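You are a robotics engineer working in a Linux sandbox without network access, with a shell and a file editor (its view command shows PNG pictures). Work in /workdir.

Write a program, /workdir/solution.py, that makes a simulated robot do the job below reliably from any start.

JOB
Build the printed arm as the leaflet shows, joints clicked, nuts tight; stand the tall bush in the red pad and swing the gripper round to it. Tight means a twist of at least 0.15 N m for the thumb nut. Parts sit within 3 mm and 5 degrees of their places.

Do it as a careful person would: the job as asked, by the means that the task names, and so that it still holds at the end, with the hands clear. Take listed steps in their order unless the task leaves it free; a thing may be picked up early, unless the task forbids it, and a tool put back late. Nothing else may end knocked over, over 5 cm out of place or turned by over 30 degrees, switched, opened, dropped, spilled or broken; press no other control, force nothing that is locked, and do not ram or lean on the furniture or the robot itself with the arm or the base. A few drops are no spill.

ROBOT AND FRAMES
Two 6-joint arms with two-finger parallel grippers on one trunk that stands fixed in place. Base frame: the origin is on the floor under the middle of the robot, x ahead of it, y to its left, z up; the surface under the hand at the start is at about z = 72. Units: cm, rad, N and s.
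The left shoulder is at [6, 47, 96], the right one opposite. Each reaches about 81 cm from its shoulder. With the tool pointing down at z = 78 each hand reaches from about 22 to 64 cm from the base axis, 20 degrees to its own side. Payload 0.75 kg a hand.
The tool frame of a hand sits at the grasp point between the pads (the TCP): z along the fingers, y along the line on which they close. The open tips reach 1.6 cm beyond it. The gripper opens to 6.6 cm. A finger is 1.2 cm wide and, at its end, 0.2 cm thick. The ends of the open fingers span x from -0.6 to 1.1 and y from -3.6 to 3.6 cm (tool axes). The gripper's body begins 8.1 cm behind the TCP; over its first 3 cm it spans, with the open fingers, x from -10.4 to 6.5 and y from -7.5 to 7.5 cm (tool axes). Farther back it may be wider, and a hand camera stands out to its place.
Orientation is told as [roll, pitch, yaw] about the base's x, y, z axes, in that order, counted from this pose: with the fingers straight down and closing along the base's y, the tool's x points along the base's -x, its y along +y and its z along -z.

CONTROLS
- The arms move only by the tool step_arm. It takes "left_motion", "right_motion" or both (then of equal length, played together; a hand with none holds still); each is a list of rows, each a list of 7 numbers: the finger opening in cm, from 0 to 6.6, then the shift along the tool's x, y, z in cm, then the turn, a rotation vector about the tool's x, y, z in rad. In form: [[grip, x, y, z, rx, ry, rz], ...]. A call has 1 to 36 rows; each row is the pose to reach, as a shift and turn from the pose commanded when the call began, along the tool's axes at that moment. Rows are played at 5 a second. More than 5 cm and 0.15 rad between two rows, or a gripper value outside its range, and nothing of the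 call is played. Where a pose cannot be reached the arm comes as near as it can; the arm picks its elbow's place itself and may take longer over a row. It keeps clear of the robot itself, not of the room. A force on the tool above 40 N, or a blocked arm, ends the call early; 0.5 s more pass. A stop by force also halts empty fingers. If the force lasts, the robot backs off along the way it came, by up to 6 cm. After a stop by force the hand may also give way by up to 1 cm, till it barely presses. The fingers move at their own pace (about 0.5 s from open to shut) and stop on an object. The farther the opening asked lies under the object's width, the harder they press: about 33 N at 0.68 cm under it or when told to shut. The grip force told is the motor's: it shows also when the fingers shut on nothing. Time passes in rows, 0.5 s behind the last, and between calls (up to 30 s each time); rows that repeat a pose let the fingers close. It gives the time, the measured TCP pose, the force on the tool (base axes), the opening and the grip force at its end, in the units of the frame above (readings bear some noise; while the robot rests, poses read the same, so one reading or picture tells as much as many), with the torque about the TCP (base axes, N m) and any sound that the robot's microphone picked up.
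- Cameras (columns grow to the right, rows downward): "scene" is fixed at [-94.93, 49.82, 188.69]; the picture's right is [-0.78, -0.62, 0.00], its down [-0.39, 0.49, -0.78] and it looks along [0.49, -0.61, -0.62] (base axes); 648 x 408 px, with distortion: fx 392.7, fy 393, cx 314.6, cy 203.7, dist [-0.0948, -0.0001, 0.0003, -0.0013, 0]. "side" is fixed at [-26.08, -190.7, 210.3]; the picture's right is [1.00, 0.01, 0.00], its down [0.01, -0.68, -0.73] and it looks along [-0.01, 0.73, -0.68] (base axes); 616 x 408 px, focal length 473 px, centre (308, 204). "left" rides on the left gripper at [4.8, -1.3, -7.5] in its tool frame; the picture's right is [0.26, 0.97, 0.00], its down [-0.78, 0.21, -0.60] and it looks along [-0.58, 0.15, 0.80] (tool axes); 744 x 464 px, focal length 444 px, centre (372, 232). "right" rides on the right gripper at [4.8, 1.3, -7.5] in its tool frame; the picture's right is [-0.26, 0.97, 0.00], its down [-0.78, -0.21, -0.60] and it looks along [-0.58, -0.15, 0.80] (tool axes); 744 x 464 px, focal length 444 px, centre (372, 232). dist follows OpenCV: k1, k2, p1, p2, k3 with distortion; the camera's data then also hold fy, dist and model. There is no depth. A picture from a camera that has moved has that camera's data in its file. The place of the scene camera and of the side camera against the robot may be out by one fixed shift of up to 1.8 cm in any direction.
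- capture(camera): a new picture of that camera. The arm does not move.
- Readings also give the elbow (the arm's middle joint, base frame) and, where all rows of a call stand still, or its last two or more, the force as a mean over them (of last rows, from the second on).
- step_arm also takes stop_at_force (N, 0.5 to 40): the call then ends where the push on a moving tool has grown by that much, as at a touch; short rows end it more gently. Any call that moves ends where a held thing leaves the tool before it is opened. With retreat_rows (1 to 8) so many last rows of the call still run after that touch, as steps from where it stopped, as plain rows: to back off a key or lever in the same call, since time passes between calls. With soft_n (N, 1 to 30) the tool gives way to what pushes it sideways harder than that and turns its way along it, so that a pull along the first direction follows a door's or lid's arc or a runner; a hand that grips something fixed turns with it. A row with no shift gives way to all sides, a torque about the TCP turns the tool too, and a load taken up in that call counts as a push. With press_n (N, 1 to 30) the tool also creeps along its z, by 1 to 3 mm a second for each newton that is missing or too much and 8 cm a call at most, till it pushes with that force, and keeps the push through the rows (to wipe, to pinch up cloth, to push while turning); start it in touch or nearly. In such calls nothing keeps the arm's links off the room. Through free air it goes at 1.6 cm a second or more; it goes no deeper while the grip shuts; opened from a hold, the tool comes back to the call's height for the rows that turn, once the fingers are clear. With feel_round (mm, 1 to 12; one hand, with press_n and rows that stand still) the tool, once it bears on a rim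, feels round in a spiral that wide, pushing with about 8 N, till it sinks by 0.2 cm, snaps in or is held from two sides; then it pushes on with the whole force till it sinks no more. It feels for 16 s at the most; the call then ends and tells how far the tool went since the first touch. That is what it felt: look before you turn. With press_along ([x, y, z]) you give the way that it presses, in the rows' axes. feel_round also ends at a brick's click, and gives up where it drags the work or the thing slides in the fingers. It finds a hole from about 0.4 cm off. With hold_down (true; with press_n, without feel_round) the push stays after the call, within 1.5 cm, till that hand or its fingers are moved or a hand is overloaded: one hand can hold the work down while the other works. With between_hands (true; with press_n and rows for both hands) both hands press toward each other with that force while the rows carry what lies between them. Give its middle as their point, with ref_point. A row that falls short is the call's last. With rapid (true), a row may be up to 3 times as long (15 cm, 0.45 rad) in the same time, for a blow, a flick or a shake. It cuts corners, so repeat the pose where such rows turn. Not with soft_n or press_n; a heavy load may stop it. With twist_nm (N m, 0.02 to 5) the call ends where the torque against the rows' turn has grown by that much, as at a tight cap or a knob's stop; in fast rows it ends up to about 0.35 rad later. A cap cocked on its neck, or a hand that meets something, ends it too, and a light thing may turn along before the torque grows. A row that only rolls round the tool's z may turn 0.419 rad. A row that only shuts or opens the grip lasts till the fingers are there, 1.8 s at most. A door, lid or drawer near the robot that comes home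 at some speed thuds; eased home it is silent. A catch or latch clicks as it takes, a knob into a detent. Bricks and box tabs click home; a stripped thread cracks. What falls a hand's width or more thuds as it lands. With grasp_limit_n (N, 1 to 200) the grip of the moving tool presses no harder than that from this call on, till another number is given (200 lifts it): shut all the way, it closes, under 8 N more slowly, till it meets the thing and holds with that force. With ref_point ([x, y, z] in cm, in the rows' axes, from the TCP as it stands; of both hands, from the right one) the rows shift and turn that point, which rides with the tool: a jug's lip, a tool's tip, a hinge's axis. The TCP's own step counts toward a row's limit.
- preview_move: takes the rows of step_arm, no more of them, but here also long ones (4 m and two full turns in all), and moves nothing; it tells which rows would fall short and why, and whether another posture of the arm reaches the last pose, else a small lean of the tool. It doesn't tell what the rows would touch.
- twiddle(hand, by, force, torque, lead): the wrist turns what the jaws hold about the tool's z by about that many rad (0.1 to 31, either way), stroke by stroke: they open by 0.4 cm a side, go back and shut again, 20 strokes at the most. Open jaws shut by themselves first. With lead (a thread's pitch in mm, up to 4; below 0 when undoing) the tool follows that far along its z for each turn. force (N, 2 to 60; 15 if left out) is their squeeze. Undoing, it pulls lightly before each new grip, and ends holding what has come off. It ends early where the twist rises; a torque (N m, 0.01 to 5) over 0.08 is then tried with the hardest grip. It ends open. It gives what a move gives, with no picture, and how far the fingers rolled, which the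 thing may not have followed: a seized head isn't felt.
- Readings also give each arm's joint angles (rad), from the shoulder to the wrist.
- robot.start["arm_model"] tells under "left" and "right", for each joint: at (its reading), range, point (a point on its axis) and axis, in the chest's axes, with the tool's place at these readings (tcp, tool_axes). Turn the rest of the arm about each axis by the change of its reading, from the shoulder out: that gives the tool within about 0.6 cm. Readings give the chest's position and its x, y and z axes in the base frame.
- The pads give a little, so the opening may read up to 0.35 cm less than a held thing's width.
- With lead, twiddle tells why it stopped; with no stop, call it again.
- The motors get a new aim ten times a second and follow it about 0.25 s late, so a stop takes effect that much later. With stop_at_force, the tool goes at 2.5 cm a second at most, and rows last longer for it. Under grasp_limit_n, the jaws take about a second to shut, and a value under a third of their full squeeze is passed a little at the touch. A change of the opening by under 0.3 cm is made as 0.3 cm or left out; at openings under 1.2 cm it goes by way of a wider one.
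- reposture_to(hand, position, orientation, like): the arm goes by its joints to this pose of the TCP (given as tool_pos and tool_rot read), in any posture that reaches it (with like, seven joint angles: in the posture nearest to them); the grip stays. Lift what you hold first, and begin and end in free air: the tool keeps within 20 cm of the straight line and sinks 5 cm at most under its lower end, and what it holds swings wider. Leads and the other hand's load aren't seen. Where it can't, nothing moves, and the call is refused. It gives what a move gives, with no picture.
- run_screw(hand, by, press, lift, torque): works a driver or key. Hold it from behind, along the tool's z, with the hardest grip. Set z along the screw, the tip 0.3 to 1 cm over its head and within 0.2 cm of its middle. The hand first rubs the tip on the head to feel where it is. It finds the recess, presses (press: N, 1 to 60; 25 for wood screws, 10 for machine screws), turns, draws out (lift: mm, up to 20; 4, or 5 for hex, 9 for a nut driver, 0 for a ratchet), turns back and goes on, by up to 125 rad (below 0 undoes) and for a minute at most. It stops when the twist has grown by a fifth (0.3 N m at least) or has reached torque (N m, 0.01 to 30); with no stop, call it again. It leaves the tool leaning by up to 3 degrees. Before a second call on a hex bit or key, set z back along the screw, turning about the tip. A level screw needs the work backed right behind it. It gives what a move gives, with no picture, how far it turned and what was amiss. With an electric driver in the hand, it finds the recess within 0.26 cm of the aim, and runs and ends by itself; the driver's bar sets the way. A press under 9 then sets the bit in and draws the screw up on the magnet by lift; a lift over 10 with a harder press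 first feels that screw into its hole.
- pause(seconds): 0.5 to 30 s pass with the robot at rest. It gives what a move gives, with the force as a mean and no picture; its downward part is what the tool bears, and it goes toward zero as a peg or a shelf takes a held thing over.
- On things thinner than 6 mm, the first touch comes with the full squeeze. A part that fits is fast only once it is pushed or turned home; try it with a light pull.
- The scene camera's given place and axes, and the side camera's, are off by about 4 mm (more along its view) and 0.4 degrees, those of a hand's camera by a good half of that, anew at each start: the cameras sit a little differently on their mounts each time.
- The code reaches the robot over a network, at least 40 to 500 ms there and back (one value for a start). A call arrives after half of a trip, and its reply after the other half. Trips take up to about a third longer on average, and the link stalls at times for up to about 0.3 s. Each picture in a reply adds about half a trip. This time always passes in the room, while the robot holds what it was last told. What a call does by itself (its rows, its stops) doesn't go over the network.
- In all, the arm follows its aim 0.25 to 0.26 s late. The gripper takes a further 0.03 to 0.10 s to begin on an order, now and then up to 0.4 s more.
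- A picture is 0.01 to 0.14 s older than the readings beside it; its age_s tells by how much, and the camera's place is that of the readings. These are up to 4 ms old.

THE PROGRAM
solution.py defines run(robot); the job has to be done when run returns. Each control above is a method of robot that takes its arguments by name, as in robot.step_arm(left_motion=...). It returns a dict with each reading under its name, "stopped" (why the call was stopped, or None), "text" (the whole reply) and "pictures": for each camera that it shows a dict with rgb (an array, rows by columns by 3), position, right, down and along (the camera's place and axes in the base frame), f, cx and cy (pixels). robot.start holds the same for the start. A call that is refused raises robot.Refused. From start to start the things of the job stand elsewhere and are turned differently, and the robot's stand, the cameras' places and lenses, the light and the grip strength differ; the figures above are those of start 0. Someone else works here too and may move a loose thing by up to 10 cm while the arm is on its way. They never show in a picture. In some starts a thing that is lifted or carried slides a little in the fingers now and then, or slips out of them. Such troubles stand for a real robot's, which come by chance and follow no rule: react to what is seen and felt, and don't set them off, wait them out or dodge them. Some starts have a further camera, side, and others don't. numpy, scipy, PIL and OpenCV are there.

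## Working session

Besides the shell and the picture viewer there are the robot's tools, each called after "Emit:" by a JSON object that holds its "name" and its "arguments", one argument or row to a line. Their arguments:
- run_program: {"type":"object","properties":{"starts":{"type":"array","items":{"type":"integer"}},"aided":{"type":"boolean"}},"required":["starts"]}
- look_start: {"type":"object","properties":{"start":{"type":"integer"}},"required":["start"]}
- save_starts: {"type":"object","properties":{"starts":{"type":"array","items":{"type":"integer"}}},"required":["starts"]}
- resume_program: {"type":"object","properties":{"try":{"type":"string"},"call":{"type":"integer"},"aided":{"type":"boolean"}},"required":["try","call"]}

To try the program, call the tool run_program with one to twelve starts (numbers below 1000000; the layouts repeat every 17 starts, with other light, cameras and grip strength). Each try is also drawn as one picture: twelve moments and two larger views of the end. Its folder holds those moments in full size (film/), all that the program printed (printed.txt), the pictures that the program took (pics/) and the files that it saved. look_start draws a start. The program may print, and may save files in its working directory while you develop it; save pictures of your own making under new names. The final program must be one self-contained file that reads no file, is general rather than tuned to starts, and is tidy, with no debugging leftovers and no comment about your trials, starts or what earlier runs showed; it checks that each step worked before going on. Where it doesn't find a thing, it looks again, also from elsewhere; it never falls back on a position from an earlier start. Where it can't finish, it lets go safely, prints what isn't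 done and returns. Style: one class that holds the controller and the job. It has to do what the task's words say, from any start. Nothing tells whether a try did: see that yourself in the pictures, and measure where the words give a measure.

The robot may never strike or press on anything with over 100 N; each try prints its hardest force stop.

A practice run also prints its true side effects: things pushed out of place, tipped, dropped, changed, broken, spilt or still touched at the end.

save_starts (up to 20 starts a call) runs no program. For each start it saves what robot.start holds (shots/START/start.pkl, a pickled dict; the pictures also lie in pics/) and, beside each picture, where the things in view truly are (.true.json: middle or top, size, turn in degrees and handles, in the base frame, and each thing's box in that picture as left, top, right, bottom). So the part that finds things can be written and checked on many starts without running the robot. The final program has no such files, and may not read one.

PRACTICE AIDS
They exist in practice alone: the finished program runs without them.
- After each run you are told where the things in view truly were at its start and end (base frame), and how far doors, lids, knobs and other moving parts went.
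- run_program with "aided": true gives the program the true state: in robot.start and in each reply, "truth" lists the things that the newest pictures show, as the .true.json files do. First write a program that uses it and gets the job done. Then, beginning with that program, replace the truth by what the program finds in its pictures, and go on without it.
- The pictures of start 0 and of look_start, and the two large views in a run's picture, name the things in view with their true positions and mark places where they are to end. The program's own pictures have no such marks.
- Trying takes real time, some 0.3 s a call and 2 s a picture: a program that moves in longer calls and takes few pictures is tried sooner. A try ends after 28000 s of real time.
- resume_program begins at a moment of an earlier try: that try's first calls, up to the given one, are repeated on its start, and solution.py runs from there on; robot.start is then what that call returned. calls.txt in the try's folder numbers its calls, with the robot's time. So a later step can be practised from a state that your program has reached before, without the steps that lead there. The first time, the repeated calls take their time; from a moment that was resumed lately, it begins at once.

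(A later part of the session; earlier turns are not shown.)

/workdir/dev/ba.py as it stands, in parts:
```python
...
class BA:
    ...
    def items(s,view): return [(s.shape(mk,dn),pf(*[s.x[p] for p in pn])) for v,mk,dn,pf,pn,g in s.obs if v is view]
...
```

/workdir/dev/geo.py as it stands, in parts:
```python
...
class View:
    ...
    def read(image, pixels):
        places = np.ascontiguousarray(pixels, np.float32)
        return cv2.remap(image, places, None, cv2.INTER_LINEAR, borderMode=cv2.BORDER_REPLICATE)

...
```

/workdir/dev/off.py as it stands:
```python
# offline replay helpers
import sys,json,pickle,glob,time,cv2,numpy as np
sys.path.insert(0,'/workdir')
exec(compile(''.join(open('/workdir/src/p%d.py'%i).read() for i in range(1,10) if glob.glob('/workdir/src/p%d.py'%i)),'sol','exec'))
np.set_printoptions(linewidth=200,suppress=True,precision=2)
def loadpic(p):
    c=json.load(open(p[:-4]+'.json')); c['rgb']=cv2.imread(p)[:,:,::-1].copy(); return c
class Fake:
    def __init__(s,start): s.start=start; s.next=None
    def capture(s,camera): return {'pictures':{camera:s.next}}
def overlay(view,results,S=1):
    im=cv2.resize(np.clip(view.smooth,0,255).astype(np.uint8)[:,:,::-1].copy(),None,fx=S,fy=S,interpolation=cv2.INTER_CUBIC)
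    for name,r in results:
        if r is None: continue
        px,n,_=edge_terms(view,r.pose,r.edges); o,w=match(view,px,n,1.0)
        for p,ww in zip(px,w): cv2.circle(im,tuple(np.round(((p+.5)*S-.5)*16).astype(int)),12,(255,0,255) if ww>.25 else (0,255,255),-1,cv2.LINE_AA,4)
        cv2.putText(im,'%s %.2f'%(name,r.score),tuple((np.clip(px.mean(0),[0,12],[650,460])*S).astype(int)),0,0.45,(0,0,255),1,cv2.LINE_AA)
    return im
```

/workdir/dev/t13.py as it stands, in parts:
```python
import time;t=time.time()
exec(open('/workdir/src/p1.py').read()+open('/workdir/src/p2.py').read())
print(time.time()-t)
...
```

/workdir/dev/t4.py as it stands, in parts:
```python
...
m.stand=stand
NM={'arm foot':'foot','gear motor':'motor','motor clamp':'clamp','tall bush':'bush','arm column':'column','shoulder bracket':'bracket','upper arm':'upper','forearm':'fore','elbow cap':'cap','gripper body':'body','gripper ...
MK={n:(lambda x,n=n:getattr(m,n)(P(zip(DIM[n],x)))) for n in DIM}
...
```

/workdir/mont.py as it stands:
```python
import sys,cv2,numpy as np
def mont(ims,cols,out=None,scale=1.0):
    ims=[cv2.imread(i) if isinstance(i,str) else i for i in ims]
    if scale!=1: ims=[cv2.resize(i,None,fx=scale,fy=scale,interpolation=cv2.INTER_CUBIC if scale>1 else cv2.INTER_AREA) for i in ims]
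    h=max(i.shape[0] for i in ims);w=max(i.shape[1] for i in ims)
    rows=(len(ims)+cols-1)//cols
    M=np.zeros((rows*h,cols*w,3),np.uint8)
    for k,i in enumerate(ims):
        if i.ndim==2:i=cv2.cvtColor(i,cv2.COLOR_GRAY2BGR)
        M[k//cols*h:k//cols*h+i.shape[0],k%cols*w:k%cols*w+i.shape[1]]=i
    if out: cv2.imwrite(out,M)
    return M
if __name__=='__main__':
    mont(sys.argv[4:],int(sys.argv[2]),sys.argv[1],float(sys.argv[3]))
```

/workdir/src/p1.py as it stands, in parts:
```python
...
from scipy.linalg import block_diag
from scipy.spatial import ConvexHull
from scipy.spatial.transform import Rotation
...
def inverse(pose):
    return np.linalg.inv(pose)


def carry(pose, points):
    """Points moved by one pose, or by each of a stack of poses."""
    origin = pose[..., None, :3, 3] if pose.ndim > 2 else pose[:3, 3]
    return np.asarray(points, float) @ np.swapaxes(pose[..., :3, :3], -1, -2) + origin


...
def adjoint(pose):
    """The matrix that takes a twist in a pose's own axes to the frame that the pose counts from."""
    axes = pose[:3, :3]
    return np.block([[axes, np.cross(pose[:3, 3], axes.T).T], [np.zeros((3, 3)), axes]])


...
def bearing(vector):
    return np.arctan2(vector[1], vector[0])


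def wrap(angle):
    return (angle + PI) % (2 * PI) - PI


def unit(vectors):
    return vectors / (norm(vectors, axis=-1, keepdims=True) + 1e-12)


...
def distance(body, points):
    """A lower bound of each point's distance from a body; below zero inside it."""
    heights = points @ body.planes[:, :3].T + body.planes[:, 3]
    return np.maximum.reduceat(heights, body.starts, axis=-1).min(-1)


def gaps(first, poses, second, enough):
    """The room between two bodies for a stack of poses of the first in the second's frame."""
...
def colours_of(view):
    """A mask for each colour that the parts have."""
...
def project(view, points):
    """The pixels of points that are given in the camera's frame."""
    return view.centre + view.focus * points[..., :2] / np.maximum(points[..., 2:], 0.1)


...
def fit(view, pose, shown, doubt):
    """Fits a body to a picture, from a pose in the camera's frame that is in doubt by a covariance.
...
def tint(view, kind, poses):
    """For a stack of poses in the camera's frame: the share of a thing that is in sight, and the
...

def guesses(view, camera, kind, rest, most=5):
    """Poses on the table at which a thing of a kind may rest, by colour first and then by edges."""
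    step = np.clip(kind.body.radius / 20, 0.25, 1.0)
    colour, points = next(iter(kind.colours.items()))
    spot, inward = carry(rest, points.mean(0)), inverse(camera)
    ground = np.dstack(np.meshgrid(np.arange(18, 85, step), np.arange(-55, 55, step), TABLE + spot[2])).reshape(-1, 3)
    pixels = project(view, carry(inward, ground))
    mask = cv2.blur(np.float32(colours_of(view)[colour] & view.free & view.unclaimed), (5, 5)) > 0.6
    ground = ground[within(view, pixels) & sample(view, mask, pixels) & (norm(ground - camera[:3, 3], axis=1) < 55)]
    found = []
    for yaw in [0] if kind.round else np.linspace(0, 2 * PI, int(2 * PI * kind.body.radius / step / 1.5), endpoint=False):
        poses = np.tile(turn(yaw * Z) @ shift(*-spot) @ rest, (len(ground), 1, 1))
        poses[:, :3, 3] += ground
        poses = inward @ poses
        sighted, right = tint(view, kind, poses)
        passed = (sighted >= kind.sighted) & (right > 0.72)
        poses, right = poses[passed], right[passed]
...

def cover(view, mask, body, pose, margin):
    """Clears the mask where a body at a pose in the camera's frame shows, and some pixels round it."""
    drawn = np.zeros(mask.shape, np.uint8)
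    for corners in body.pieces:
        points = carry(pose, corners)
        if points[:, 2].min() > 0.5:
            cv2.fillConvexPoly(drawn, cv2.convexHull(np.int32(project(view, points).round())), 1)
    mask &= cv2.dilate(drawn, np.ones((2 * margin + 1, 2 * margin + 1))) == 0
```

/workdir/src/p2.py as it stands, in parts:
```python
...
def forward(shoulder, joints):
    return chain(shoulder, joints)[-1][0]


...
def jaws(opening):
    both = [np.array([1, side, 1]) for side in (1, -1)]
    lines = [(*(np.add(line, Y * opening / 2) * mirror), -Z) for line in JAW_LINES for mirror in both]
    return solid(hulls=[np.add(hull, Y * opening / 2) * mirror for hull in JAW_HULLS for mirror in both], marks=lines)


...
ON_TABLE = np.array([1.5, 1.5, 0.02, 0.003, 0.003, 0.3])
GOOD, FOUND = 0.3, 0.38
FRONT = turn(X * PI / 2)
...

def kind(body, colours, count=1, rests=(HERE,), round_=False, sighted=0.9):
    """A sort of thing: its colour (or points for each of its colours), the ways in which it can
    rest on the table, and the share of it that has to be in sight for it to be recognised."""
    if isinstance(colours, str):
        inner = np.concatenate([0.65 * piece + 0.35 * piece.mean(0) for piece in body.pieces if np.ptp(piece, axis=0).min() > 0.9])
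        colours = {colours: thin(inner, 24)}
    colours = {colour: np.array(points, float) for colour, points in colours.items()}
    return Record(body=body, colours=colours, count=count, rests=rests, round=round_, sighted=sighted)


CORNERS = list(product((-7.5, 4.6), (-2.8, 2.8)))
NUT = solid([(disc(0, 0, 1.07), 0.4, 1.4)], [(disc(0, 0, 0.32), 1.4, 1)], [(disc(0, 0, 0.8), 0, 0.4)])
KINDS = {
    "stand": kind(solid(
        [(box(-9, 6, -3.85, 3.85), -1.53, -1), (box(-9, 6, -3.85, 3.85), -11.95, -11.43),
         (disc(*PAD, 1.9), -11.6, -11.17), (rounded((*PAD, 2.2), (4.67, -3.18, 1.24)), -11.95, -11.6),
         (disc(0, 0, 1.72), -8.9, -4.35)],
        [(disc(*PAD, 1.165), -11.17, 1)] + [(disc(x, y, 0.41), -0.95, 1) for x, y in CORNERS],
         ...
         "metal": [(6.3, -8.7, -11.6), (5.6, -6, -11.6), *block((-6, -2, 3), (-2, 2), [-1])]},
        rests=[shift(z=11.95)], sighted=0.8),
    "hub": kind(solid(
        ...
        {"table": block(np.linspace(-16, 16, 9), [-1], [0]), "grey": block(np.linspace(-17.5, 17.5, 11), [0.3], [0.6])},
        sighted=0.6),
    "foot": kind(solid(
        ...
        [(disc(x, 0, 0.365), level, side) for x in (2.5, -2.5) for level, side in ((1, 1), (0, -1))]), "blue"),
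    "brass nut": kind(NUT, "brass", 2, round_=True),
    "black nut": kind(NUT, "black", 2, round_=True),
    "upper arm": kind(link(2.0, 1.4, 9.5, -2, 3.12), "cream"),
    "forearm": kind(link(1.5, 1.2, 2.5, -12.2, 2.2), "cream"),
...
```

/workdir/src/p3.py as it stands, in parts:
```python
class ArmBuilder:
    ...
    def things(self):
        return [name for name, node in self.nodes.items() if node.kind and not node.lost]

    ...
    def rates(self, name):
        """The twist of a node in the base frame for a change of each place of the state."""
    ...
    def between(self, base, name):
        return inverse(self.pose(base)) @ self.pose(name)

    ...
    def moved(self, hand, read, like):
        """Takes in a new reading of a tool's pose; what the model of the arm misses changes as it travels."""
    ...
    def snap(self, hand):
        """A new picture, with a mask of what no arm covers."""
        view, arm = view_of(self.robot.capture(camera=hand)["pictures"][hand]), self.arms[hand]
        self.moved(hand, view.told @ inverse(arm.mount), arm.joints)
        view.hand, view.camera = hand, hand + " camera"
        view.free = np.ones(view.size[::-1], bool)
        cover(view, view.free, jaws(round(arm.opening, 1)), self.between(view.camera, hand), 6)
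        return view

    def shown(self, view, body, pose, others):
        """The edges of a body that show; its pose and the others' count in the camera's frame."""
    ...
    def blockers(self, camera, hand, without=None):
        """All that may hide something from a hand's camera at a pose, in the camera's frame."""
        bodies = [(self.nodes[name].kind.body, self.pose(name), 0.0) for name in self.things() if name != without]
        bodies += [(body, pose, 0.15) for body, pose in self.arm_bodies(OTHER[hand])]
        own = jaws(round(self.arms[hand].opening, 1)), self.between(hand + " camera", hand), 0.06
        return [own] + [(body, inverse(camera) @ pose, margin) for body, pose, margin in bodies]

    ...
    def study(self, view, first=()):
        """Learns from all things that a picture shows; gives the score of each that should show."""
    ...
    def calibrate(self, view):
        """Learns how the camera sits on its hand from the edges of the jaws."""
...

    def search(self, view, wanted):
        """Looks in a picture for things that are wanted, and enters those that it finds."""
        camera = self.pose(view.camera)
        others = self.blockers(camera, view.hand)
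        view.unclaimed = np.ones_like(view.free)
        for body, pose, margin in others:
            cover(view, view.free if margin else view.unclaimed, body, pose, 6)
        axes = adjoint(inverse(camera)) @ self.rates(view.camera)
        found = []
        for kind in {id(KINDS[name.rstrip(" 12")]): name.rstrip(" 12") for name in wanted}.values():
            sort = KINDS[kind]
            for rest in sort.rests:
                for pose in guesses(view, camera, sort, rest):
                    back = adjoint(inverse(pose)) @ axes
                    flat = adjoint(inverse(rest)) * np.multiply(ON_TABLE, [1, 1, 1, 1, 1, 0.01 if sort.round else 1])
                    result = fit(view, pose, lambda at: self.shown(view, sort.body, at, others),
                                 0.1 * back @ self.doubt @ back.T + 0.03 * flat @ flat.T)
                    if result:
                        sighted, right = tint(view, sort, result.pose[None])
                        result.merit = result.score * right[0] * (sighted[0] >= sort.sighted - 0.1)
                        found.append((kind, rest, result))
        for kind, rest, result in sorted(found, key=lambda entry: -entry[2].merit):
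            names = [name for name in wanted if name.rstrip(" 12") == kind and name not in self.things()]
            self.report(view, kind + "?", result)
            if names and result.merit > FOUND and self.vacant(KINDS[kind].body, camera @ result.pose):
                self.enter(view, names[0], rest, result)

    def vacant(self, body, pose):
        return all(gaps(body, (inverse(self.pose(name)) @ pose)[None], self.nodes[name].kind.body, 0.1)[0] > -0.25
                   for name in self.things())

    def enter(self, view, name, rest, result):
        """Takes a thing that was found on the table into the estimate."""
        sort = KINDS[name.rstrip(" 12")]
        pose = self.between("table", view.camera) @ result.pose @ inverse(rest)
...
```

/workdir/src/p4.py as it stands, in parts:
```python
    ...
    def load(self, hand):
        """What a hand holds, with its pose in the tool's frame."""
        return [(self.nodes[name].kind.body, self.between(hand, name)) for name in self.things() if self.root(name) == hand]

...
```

View /workdir/v/a.png

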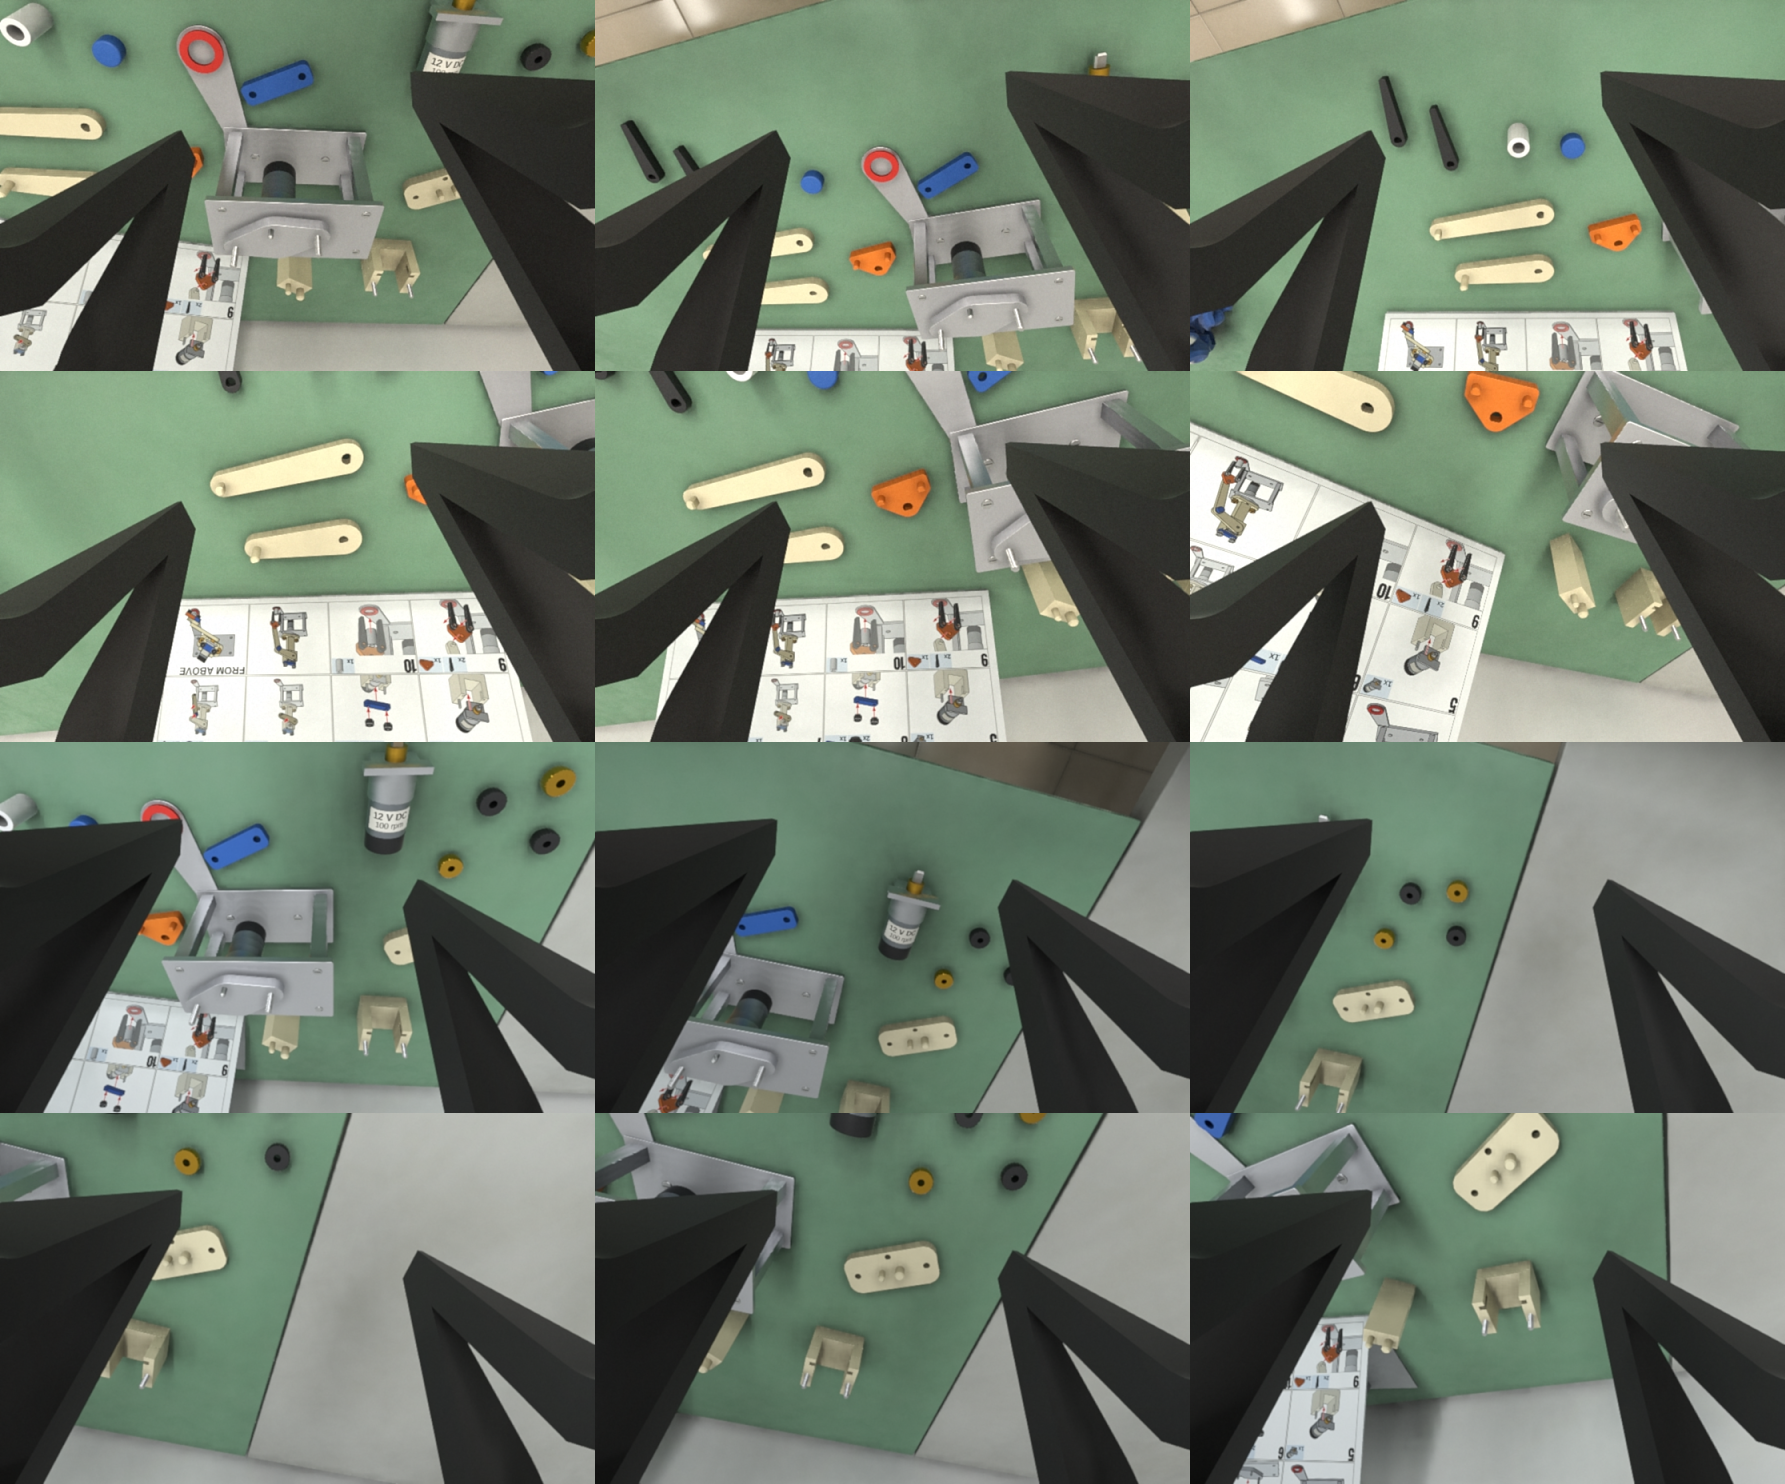

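```bash
cd /workdir; python - <<'E'
s=open('src/p1.py').read()
a=s.index('def cover(')
s=s[:a]+'''def silhouette(view, body, pose):
    drawn = np.zeros(view.size[::-1], np.uint8)
    for corners in body.pieces:
        points = carry(pose, corners)
        if points[:, 2].min() > 0.5:
            cv2.fillConvexPoly(drawn, cv2.convexHull(np.int32(project(view, points).round())), 1)
    return drawn


def grown(drawn, margin):
    return cv2.dilate(drawn, np.ones((2 * margin + 1, 2 * margin + 1))) > 0


def stands_out(view, kind, pose):
    """The share of a thing's silhouette that has its colours, and the share round it that is bare table."""
    drawn, masks = silhouette(view, kind.body, pose), colours_of(view)
    inside = ~grown(1 - drawn, 2) & view.free
    ring = grown(drawn, 5) & ~grown(drawn, 2) & view.free & view.unclaimed
    coloured = np.any([masks[colour] for colour in kind.colours], 0)
    return coloured[inside].sum() / (inside.sum() + 5), masks["table"][ring].sum() / (ring.sum() + 20)
'''
s=s.replace('''def guesses(view, camera, kind, rest, most=5):''','''def guesses(view, camera, kind, rest, most=6):''')
s=s.replace('''(norm(ground - camera[:3, 3], axis=1) < 55)]''','''(unit(ground - camera[:3, 3])[:, 2] < -0.55)]''')
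open('src/p1.py','w').write(s)
s=open('src/p3.py').read()
s=s.replace('''        view.free = np.ones(view.size[::-1], bool)
        cover(view, view.free, jaws(round(arm.opening, 1)), self.between(view.camera, hand), 6)
''','''        view.free = ~grown(silhouette(view, jaws(round(arm.opening, 1)), self.between(view.camera, hand)), 6)
''')
a=s.index('    def search('); b=s.index('    def vacant')
s=s[:a]+'''    def search(self, view, wanted):
        """Looks in a picture for things that are wanted, and enters those that it finds."""
        camera = self.pose(view.camera)
        others = self.blockers(camera, view.hand)
        view.unclaimed = np.ones_like(view.free)
        for body, pose, margin in others:
            mask = view.free if margin else view.unclaimed
            mask &= ~grown(silhouette(view, body, pose), 4)
        axes = adjoint(inverse(camera)) @ self.rates(view.camera)
        found = []
        for kind in dict.fromkeys(map(kind_of, wanted)):
            sort = KINDS[kind]
            for rest in sort.rests:
                for pose in guesses(view, camera, sort, rest):
                    back = adjoint(inverse(pose)) @ axes
                    flat = adjoint(inverse(rest)) * np.multiply(ON_TABLE, [1, 1, 1, 1, 1, 0.01 if sort.round else 1])
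                    result = fit(view, pose, lambda at: self.shown(view, sort.body, at, others),
                                 0.2 * back @ self.doubt @ back.T + 0.04 * flat @ flat.T)
                    if result and tint(view, sort, result.pose[None])[0] >= sort.sighted - 0.1:
                        found.append((kind, rest, result))
        for kind, rest, result in sorted(found, key=lambda entry: -entry[2].score):
            sort = KINDS[kind]
            names = [name for name in wanted if kind_of(name) == kind and name not in self.things()]
            result.inside, result.ring = stands_out(view, sort, result.pose)
            result.place = camera @ result.pose
            result.taken = bool(names and result.score > FOUND and result.inside > 0.75 and result.ring > sort.bare
                                and self.vacant(sort.body, camera @ result.pose))
            self.report(view, kind + "?", result)
            if result.taken:
                self.enter(view, names[0], rest, result)
                camera = self.pose(view.camera)
                view.unclaimed &= ~grown(silhouette(view, sort.body, result.pose), 4)

'''+s[b:]
s=s.replace('name.rstrip(" 12")','kind_of(name)')
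s=s.replace('''        return all(gaps(body, (inverse(self.pose(name)) @ pose)[None], self.nodes[name].kind.body, 0.1)[0] > -0.25
                   for name in self.things())''','''        middle = carry(pose, body.pieces[0].mean(0))
        return all(distance(self.nodes[name].kind.body, carry(inverse(self.pose(name)), middle)) > 0.3 for name in self.things())''')
open('src/p3.py','w').write(s)
s=open('src/p2.py').read()
s=s.replace('round_=False, sighted=0.9):','round_=False, sighted=0.9, bare=0.8):').replace('sighted=sighted)','sighted=sighted, bare=bare)')
s=s.replace('sighted=0.8),','sighted=0.8, bare=0.5),').replace('sighted=0.6),','sighted=0.6, bare=0.1),')
s=s.replace('''CORNERS = list''','''def kind_of(name):
    return name.rstrip(" 12")


CORNERS = list''')
s=s.replace('GOOD, FOUND = 0.3, 0.38','GOOD, FOUND = 0.3, 0.3')
open('src/p2.py','w').write(s)
E
cat > dev/t22.py <<'E'
from off import *
from mont import mont
TN={'foot':'arm foot','motor':'gear motor','clamp':'motor clamp','bush':'tall bush','column':'arm column','bracket':'shoulder bracket','upper arm':'upper arm','forearm':'forearm','cap':'elbow cap','body':'gripper body','finger':'gripper finger','brass nut':'thumb nut','black nut':'thumb nut'}
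def truth(k):
    T=[]
    for f in glob.glob('/workdir/shots/%d/pics/*.true.json'%(k%17)): T+=json.load(open(f))['things']
    return T
def err(T,kind,pose):
    c=carry(pose,KINDS[kind].body.centre); L=[t for t in T if t['name']==TN.get(kind)]
    if not L: return -1,0,np.zeros(3)
    t=min(L,key=lambda t:norm(c-t['centre']))
    return norm(c-t['centre']),0 if KINDS[kind].round else (np.degrees(wrap(bearing(pose[:3,0])-np.radians(t['yaw']))) if kind!='clamp' else np.degrees(wrap(2*(bearing(pose[:3,0])-np.radians(t['yaw'])))/2)),c-t['centre']
ALL=[k+(' %d'%(i+1) if v.count>1 else '') for k,v in KINDS.items() for i in range(v.count) if k not in('hub',)]
class D(ArmBuilder):
    def report(s,view,name,r):
        if r is None: return
        if name.endswith('?'):
            e=err(s.T,name[:-1],r.place); s.cands.append((name[:-1],r.score,r.inside,r.ring,len(r.edges),e[0],e[1],r.taken,s.k,s.fn))
            if r.taken: s.res.append((name,r))
        else: s.res.append((name,r)); s.tr.append((name,r.score,len(r.edges),r.scatter,r.surprise,s.k,s.fn))
def one(k,show=False,run='010'):
    d='/workdir/runs/%s_start%d/'%(run,k)
    st,log=pickle.load(open(d+'log.pkl','rb'))
    R=Fake(st); b=D(R); b.T=truth(k); b.cands=[]; b.tr=[]; b.k=k; ims=[]
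    files=[f for f in sorted(glob.glob(d+'pics/*.png')) if '000_' not in f]; t=time.time()
    for f,l in zip(files,log):
        hand=l[0]; R.next=loadpic(f); b.res=[]; b.fn=f.split('/')[-1][:3]
        for h,q in l[2].items(): b.moved(h,forward(b.arms[h].shoulder,q),q)
        v=b.snap(hand)
        if f in(files[0],files[6]): b.calibrate(v)
        b.study(v,['stand'])
        if 'stand' not in b.things(): b.search(v,['stand'])
        w=[n for n in ALL if n not in b.things()]
        if w and 'stand' in b.things(): b.search(v,w)
        if show: ims.append(overlay(v,b.res))
    E={n:err(b.T,kind_of(n),b.pose(n)) for n in b.things() if kind_of(n) in TN}
    med=np.median([e[2] for e in E.values() if e[0]>=0],0) if E else 0
    print(k,'%.0fs'%(time.time()-t),'missing',[n for n in ALL if n not in b.things()],'shift',med,'bad',[(n,round(e[0],1),round(e[1])) for n,e in E.items() if e[0]>=0 and (norm(e[2]-med)>0.45 or abs(e[1])>4)],
       [(carry(b.pose(n),[0,0,0]),round(np.degrees(bearing(b.pose(n)[:3,0])),1)) for n in('hub','leaflet') if n in b.things()])
    if show: mont(ims,3,'/workdir/v/a.png',0.85)
    return b
if __name__=='__main__':
    ks=[int(a) for a in sys.argv[1:]]; C=[];TR=[]
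    for k in ks: b=one(k,len(ks)==1); C+=b.cands; TR+=b.tr
    pickle.dump((C,TR),open('/tmp/c.pkl','wb'))
E
cd dev; time python t22.py 24 25 26 27 28 29 30 31 32 33
```

```text
24 1s missing ['stand', 'leaflet', 'foot', 'column', 'bracket', 'motor', 'clamp', 'brass nut 1', 'brass nut 2', 'black nut 1', 'black nut 2', 'upper arm', 'forearm', 'cap', 'body', 'finger 1', 'finger 2', 'bush'] shift 0 bad [] []
25 1s missing ['stand', 'leaflet', 'foot', 'column', 'bracket', 'motor', 'clamp', 'brass nut 1', 'brass nut 2', 'black nut 1', 'black nut 2', 'upper arm', 'forearm', 'cap', 'body', 'finger 1', 'finger 2', 'bush'] shift 0 bad [] []
26 1s missing ['stand', 'leaflet', 'foot', 'column', 'bracket', 'motor', 'clamp', 'brass nut 1', 'brass nut 2', 'black nut 1', 'black nut 2', 'upper arm', 'forearm', 'cap', 'body', 'finger 1', 'finger 2', 'bush'] shift 0 bad [] []
27 1s missing ['stand', 'leaflet', 'foot', 'column', 'bracket', 'motor', 'clamp', 'brass nut 1', 'brass nut 2', 'black nut 1', 'black nut 2', 'upper arm', 'forearm', 'cap', 'body', 'finger 1', 'finger 2', 'bush'] shift 0 bad [] []
28 1s missing ['stand', 'leaflet', 'foot', 'column', 'bracket', 'motor', 'clamp', 'brass nut 1', 'brass nut 2', 'black nut 1', 'black nut 2', 'upper arm', 'forearm', 'cap', 'body', 'finger 1', 'finger 2', 'bush'] shift 0 bad [] []
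29 1s missing ['stand', 'leaflet', 'foot', 'column', 'bracket', 'motor', 'clamp', 'brass nut 1', 'brass nut 2', 'black nut 1', 'black nut 2', 'upper arm', 'forearm', 'cap', 'body', 'finger 1', 'finger 2', 'bush'] shift 0 bad [] []
30 1s missing ['stand', 'leaflet', 'foot', 'column', 'bracket', 'motor', 'clamp', 'brass nut 1', 'brass nut 2', 'black nut 1', 'black nut 2', 'upper arm', 'forearm', 'cap', 'body', 'finger 1', 'finger 2', 'bush'] shift 0 bad [] []
31 1s missing ['stand', 'leaflet', 'foot', 'column', 'bracket', 'motor', 'clamp', 'brass nut 1', 'brass nut 2', 'black nut 1', 'black nut 2', 'upper arm', 'forearm', 'cap', 'body', 'finger 1', 'finger 2', 'bush'] shift 0 bad [] []
32 1s missing ['stand', 'leaflet', 'foot', 'column', 'bracket', 'motor', 'clamp', 'brass nut 1', 'brass nut 2', 'black nut 1', 'black nut 2', 'upper arm', 'forearm', 'cap', 'body', 'finger 1', 'finger 2', 'bush'] shift 0 bad [] []
33 1s missing ['stand', 'leaflet', 'foot', 'column', 'bracket', 'motor', 'clamp', 'brass nut 1', 'brass nut 2', 'black nut 1', 'black nut 2', 'upper arm', 'forearm', 'cap', 'body', 'finger 1', 'finger 2', 'bush'] shift 0 bad [] []
real	0m8.880s
user	0m10.786s
sys	0m0.488s
```

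```bash
cd /workdir; python - <<'E'
s=open('src/p1.py').read()
s=s.replace('''    mask = cv2.blur(np.float32(colours_of(view)[colour] & view.free & view.unclaimed), (5, 5)) > 0.6
''','''    mask = binary_fill_holes(cv2.medianBlur(np.uint8(colours_of(view)[colour] & view.free & view.unclaimed), 5))
''').replace('from scipy.spatial import ConvexHull','from scipy.ndimage import binary_fill_holes\nfrom scipy.spatial import ConvexHull')
open('src/p1.py','w').write(s)
E
cd dev; time python t22.py 24 25 26 27 28 29 30 31 32 33
```

```text
24 26s missing ['column'] shift [ 0.25 -0.7  -0.  ] bad [('black nut 1', np.float64(51.5), 0), ('black nut 2', np.float64(1.1), 0), ('motor', np.float64(0.9), -1), ('foot', np.float64(2.6), 178), ('bracket', np.float64(8.7), -34), ('brass nut 2', np.float64(0.7), 0)] [(array([58.12, -0.33, 83.96]), np.float64(-76.3)), (array([67.67, 11.18, 72.  ]), np.float64(-90.8))]
25 15s missing ['motor'] shift [ 0.21  0.06 -0.01] bad [('forearm', np.float64(1.3), 1), ('finger 1', np.float64(0.6), 1)] [(array([52.88,  0.71, 83.96]), np.float64(-74.7)), (array([ 66.16, -24.66,  72.  ]), np.float64(-101.3))]
26 23s missing [] shift [ 0.37  0.35 -0.01] bad [] [(array([57.87,  0.88, 83.97]), np.float64(-75.0)), (array([ 70.61, -10.75,  72.  ]), np.float64(-99.1))]
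27 15s missing [] shift [-0.07  0.36 -0.01] bad [('brass nut 1', np.float64(11.7), 0), ('black nut 2', np.float64(14.7), 0)] [(array([52.49,  0.86, 83.97]), np.float64(-75.8)), (array([ 67.96, -21.22,  72.  ]), np.float64(-85.5))]
28 18s missing [] shift [ 0.16 -0.3  -0.01] bad [('forearm', np.float64(1.4), -178), ('bracket', np.float64(10.9), -66)] [(array([57.68,  0.14, 83.98]), np.float64(-73.1)), (array([ 73.13, -23.05,  72.  ]), np.float64(-101.5))]
29 16s missing [] shift [-0.41  0.08 -0.01] bad [] [(array([52.21,  0.48, 83.96]), np.float64(-76.2)), (array([ 66.66, -26.78,  72.  ]), np.float64(-95.2))]
30 15s missing [] shift [-0.45  0.73 -0.01] bad [('finger 1', np.float64(0.7), 1), ('upper arm', np.float64(1.0), 1), ('finger 2', np.float64(0.6), 173), ('bracket', np.float64(1.4), 0)] [(array([52.13,  1.43, 84.  ]), np.float64(-74.8)), (array([ 63.5, -25.2,  72. ]), np.float64(-91.4))]
31 16s missing ['cap', 'body', 'finger 2', 'bush'] shift [-0.09 -0.51 -0.01] bad [('forearm', np.float64(49.5), -65), ('upper arm', np.float64(9.7), 17)] [(array([52.61, -5.04, 83.97]), np.float64(-74.7)), (array([44.08, -9.51, 72.  ]), np.float64(-169.5))]
32 13s missing [] shift [-0.25  0.22 -0.01] bad [('brass nut 1', np.float64(21.1), 0), ('black nut 1', np.float64(16.9), 0)] [(array([52.28,  0.87, 83.98]), np.float64(-75.1)), (array([ 67.7 , -28.12,  72.  ]), np.float64(-80.6))]
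33 17s missing ['column', 'upper arm'] shift [ 0.33 -0.67 -0.01] bad [] [(array([52.87, -5.22, 83.97]), np.float64(-75.9)), (array([ 56.71, -13.04,  72.  ]), np.float64(-92.2))]sol:418: RuntimeWarning: Mean of empty slice.
numpy/_core/_methods.py:136: RuntimeWarning: invalid value encountered in divide
  ret = um.true_divide(

real	2m55.184s
user	3m51.451s
sys	0m0.360s
```

```bash
cd /workdir/dev; python - <<'E'
import pickle,numpy as np
C,TR=pickle.load(open('/tmp/c.pkl','rb'))
for kind in dict.fromkeys(c[0] for c in C):
    L=[c for c in C if c[0]==kind and c[7]]
    print(kind,' | '.join('%d/%s %.2f %.2f %.2f%s'%(c[8],c[9],c[1],c[2],c[3],' BAD' if c[5]>1.6 or abs(c[6])>10 else '') for c in L))
E
python t22.py 24 >/dev/null
```

```text
stand 24/004 0.36 0.94 0.64 | 25/004 0.53 0.95 0.87 | 26/008 0.62 0.89 0.93 | 27/004 0.52 0.98 0.84 | 28/004 0.55 0.94 0.85 | 29/004 0.48 0.97 0.80 | 30/004 0.58 0.94 0.86 | 31/004 0.52 0.95 0.79 | 32/004 0.63 0.94 0.89 | 33/004 0.54 0.96 0.86
bush 24/004 0.65 0.99 0.96 BAD | 25/004 0.72 1.00 0.97 | 26/008 0.70 0.99 0.96 | 27/011 0.83 0.98 0.96 | 28/004 0.74 1.00 0.97 | 29/008 0.60 0.98 0.97 | 30/008 0.76 0.98 0.97 | 32/008 0.74 0.99 0.97 | 33/004 0.68 1.00 0.97
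cap 24/004 0.63 0.99 0.95 BAD | 25/008 0.57 0.99 0.96 | 26/008 0.68 0.99 0.96 | 27/008 0.69 0.99 0.96 | 28/008 0.67 0.99 0.96 | 29/004 0.44 0.99 0.95 | 30/004 0.64 0.99 0.96 | 32/008 0.71 0.99 0.96 | 33/004 0.58 1.00 0.97
finger 24/004 0.55 0.99 0.98 BAD | 24/011 0.67 0.99 0.97 | 25/011 0.64 1.00 0.98 | 25/011 0.59 0.99 0.98 | 26/012 0.67 0.99 0.96 | 26/012 0.62 0.98 0.97 | 27/008 0.59 0.99 0.98 | 27/011 0.65 0.99 0.97 | 28/012 0.61 0.99 0.97 | 28/012 0.60 0.99 0.97 | 29/004 0.56 0.99 0.98 | 29/011 0.65 1.00 0.98 | 30/004 0.71 0.99 0.98 | 30/008 0.33 0.82 0.97 BAD | 31/004 0.59 0.98 0.98 | 32/004 0.68 0.95 0.98 | 32/011 0.80 1.00 0.98 | 33/008 0.66 1.00 0.98 | 33/011 0.71 0.97 0.98
clamp 24/004 0.49 0.98 0.98 BAD | 25/008 0.68 0.99 0.97 | 26/029 0.72 1.00 0.98 | 27/008 0.67 0.99 0.98 | 28/004 0.70 1.00 0.98 | 29/008 0.48 0.98 0.98 | 30/008 0.76 0.97 0.98 | 31/004 0.60 1.00 0.96 | 32/008 0.80 0.99 0.98 | 33/004 0.66 1.00 0.98
black nut 24/004 0.44 0.93 0.86 BAD | 24/028 0.72 0.99 0.96 BAD | 25/029 0.72 0.99 0.96 | 25/036 0.70 0.99 0.96 | 26/029 0.70 0.99 0.96 | 26/029 0.68 0.98 0.97 | 27/032 0.63 0.98 0.96 | 27/032 0.62 0.99 0.96 BAD | 28/029 0.71 0.99 0.96 | 28/036 0.75 0.99 0.95 | 29/028 0.68 0.99 0.97 | 29/028 0.66 0.99 0.96 | 30/031 0.74 0.98 0.96 BAD | 30/031 0.73 0.99 0.96 BAD | 31/008 0.62 0.98 0.97 | 31/029 0.51 0.97 0.95 | 32/031 0.67 0.98 0.96 BAD | 32/035 0.74 0.99 0.96 | 33/004 0.59 0.98 0.96 | 33/029 0.68 0.97 0.96
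leaflet 24/004 0.43 0.93 0.55 | 25/008 0.79 0.98 0.88 | 26/008 0.36 0.95 0.94 | 27/008 0.88 1.00 0.97 | 28/008 0.83 0.98 0.94 | 29/008 0.78 1.00 0.96 | 30/008 0.78 0.98 0.75 | 31/004 0.39 0.86 0.33 | 32/008 0.88 0.97 0.98 | 33/004 0.37 0.94 0.53
brass nut 24/004 0.39 0.96 0.96 | 24/035 0.77 0.99 0.96 | 25/004 0.50 0.99 0.97 | 25/036 0.71 0.99 0.95 | 26/029 0.71 0.94 0.94 | 26/029 0.64 0.90 0.95 | 27/008 0.58 0.99 0.96 BAD | 27/036 0.65 0.99 0.96 | 28/004 0.59 0.99 0.94 | 28/036 0.70 0.99 0.95 | 29/008 0.41 0.99 0.97 | 29/031 0.63 0.99 0.96 | 30/028 0.62 0.99 0.96 BAD | 30/028 0.61 0.99 0.96 BAD | 31/029 0.53 0.99 0.96 | 31/029 0.48 0.99 0.97 | 32/008 0.63 0.99 0.97 BAD | 32/028 0.66 0.99 0.96 | 33/029 0.62 0.99 0.96 | 33/029 0.58 0.99 0.97
foot 24/028 0.31 0.77 0.97 BAD | 25/032 0.57 1.00 0.98 | 26/033 0.69 1.00 0.98 | 27/029 0.55 1.00 0.99 | 28/029 0.71 1.00 0.98 | 29/028 0.65 1.00 0.98 | 30/031 0.72 1.00 0.98 BAD | 31/033 0.61 1.00 0.98 | 32/031 0.73 1.00 0.98 | 33/032 0.62 1.00 0.98
column 25/032 0.70 1.00 0.98 | 26/029 0.55 1.00 0.97 | 27/036 0.57 1.00 0.98 | 28/032 0.66 1.00 0.98 | 29/038 0.64 1.00 0.96 | 30/031 0.62 1.00 0.83 BAD | 31/004 0.58 1.00 0.87 | 32/045 0.60 1.00 0.98
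forearm 24/008 0.54 1.00 0.98 BAD | 25/004 0.51 0.97 0.94 BAD | 26/008 0.63 0.99 0.98 | 27/004 0.78 1.00 0.98 | 28/004 0.55 0.97 0.97 BAD | 29/008 0.74 1.00 0.98 | 30/004 0.71 1.00 0.98 | 31/004 0.34 0.94 0.94 BAD | 32/004 0.76 1.00 0.98 | 33/011 0.74 1.00 0.99
bracket 24/031 0.33 0.84 0.96 BAD | 25/036 0.55 0.98 0.98 | 26/033 0.67 0.95 0.97 | 27/032 0.44 0.98 0.99 | 28/032 0.34 0.78 0.80 BAD | 29/035 0.60 0.94 0.98 | 30/031 0.49 0.95 0.92 BAD | 31/008 0.43 0.77 0.97 | 32/031 0.54 0.96 0.98 | 33/004 0.46 0.92 0.98
body 24/008 0.59 0.99 0.97 | 25/008 0.59 0.99 0.98 | 26/008 0.66 1.00 0.98 | 27/004 0.66 1.00 0.98 | 28/008 0.63 0.99 0.98 | 29/004 0.43 0.98 0.98 | 30/004 0.67 1.00 0.98 | 32/004 0.69 1.00 0.98 | 33/008 0.63 0.99 0.96
upper arm 24/008 0.41 1.00 0.98 BAD | 25/008 0.64 1.00 0.98 | 26/008 0.63 0.99 0.97 | 27/008 0.72 1.00 0.98 | 28/008 0.71 1.00 0.98 | 29/008 0.60 1.00 0.98 | 30/008 0.68 1.00 0.98 | 31/012 0.41 0.91 0.83 BAD | 32/008 0.73 1.00 0.98
motor 24/028 0.54 0.84 0.98 | 26/029 0.48 0.77 0.99 | 27/029 0.32 0.76 0.99 | 28/029 0.48 0.78 0.99 | 29/004 0.35 0.76 0.98 | 30/031 0.48 0.82 0.98 | 31/033 0.36 0.85 0.99 | 32/028 0.47 0.78 0.99 | 33/029 0.49 0.81 0.99
```

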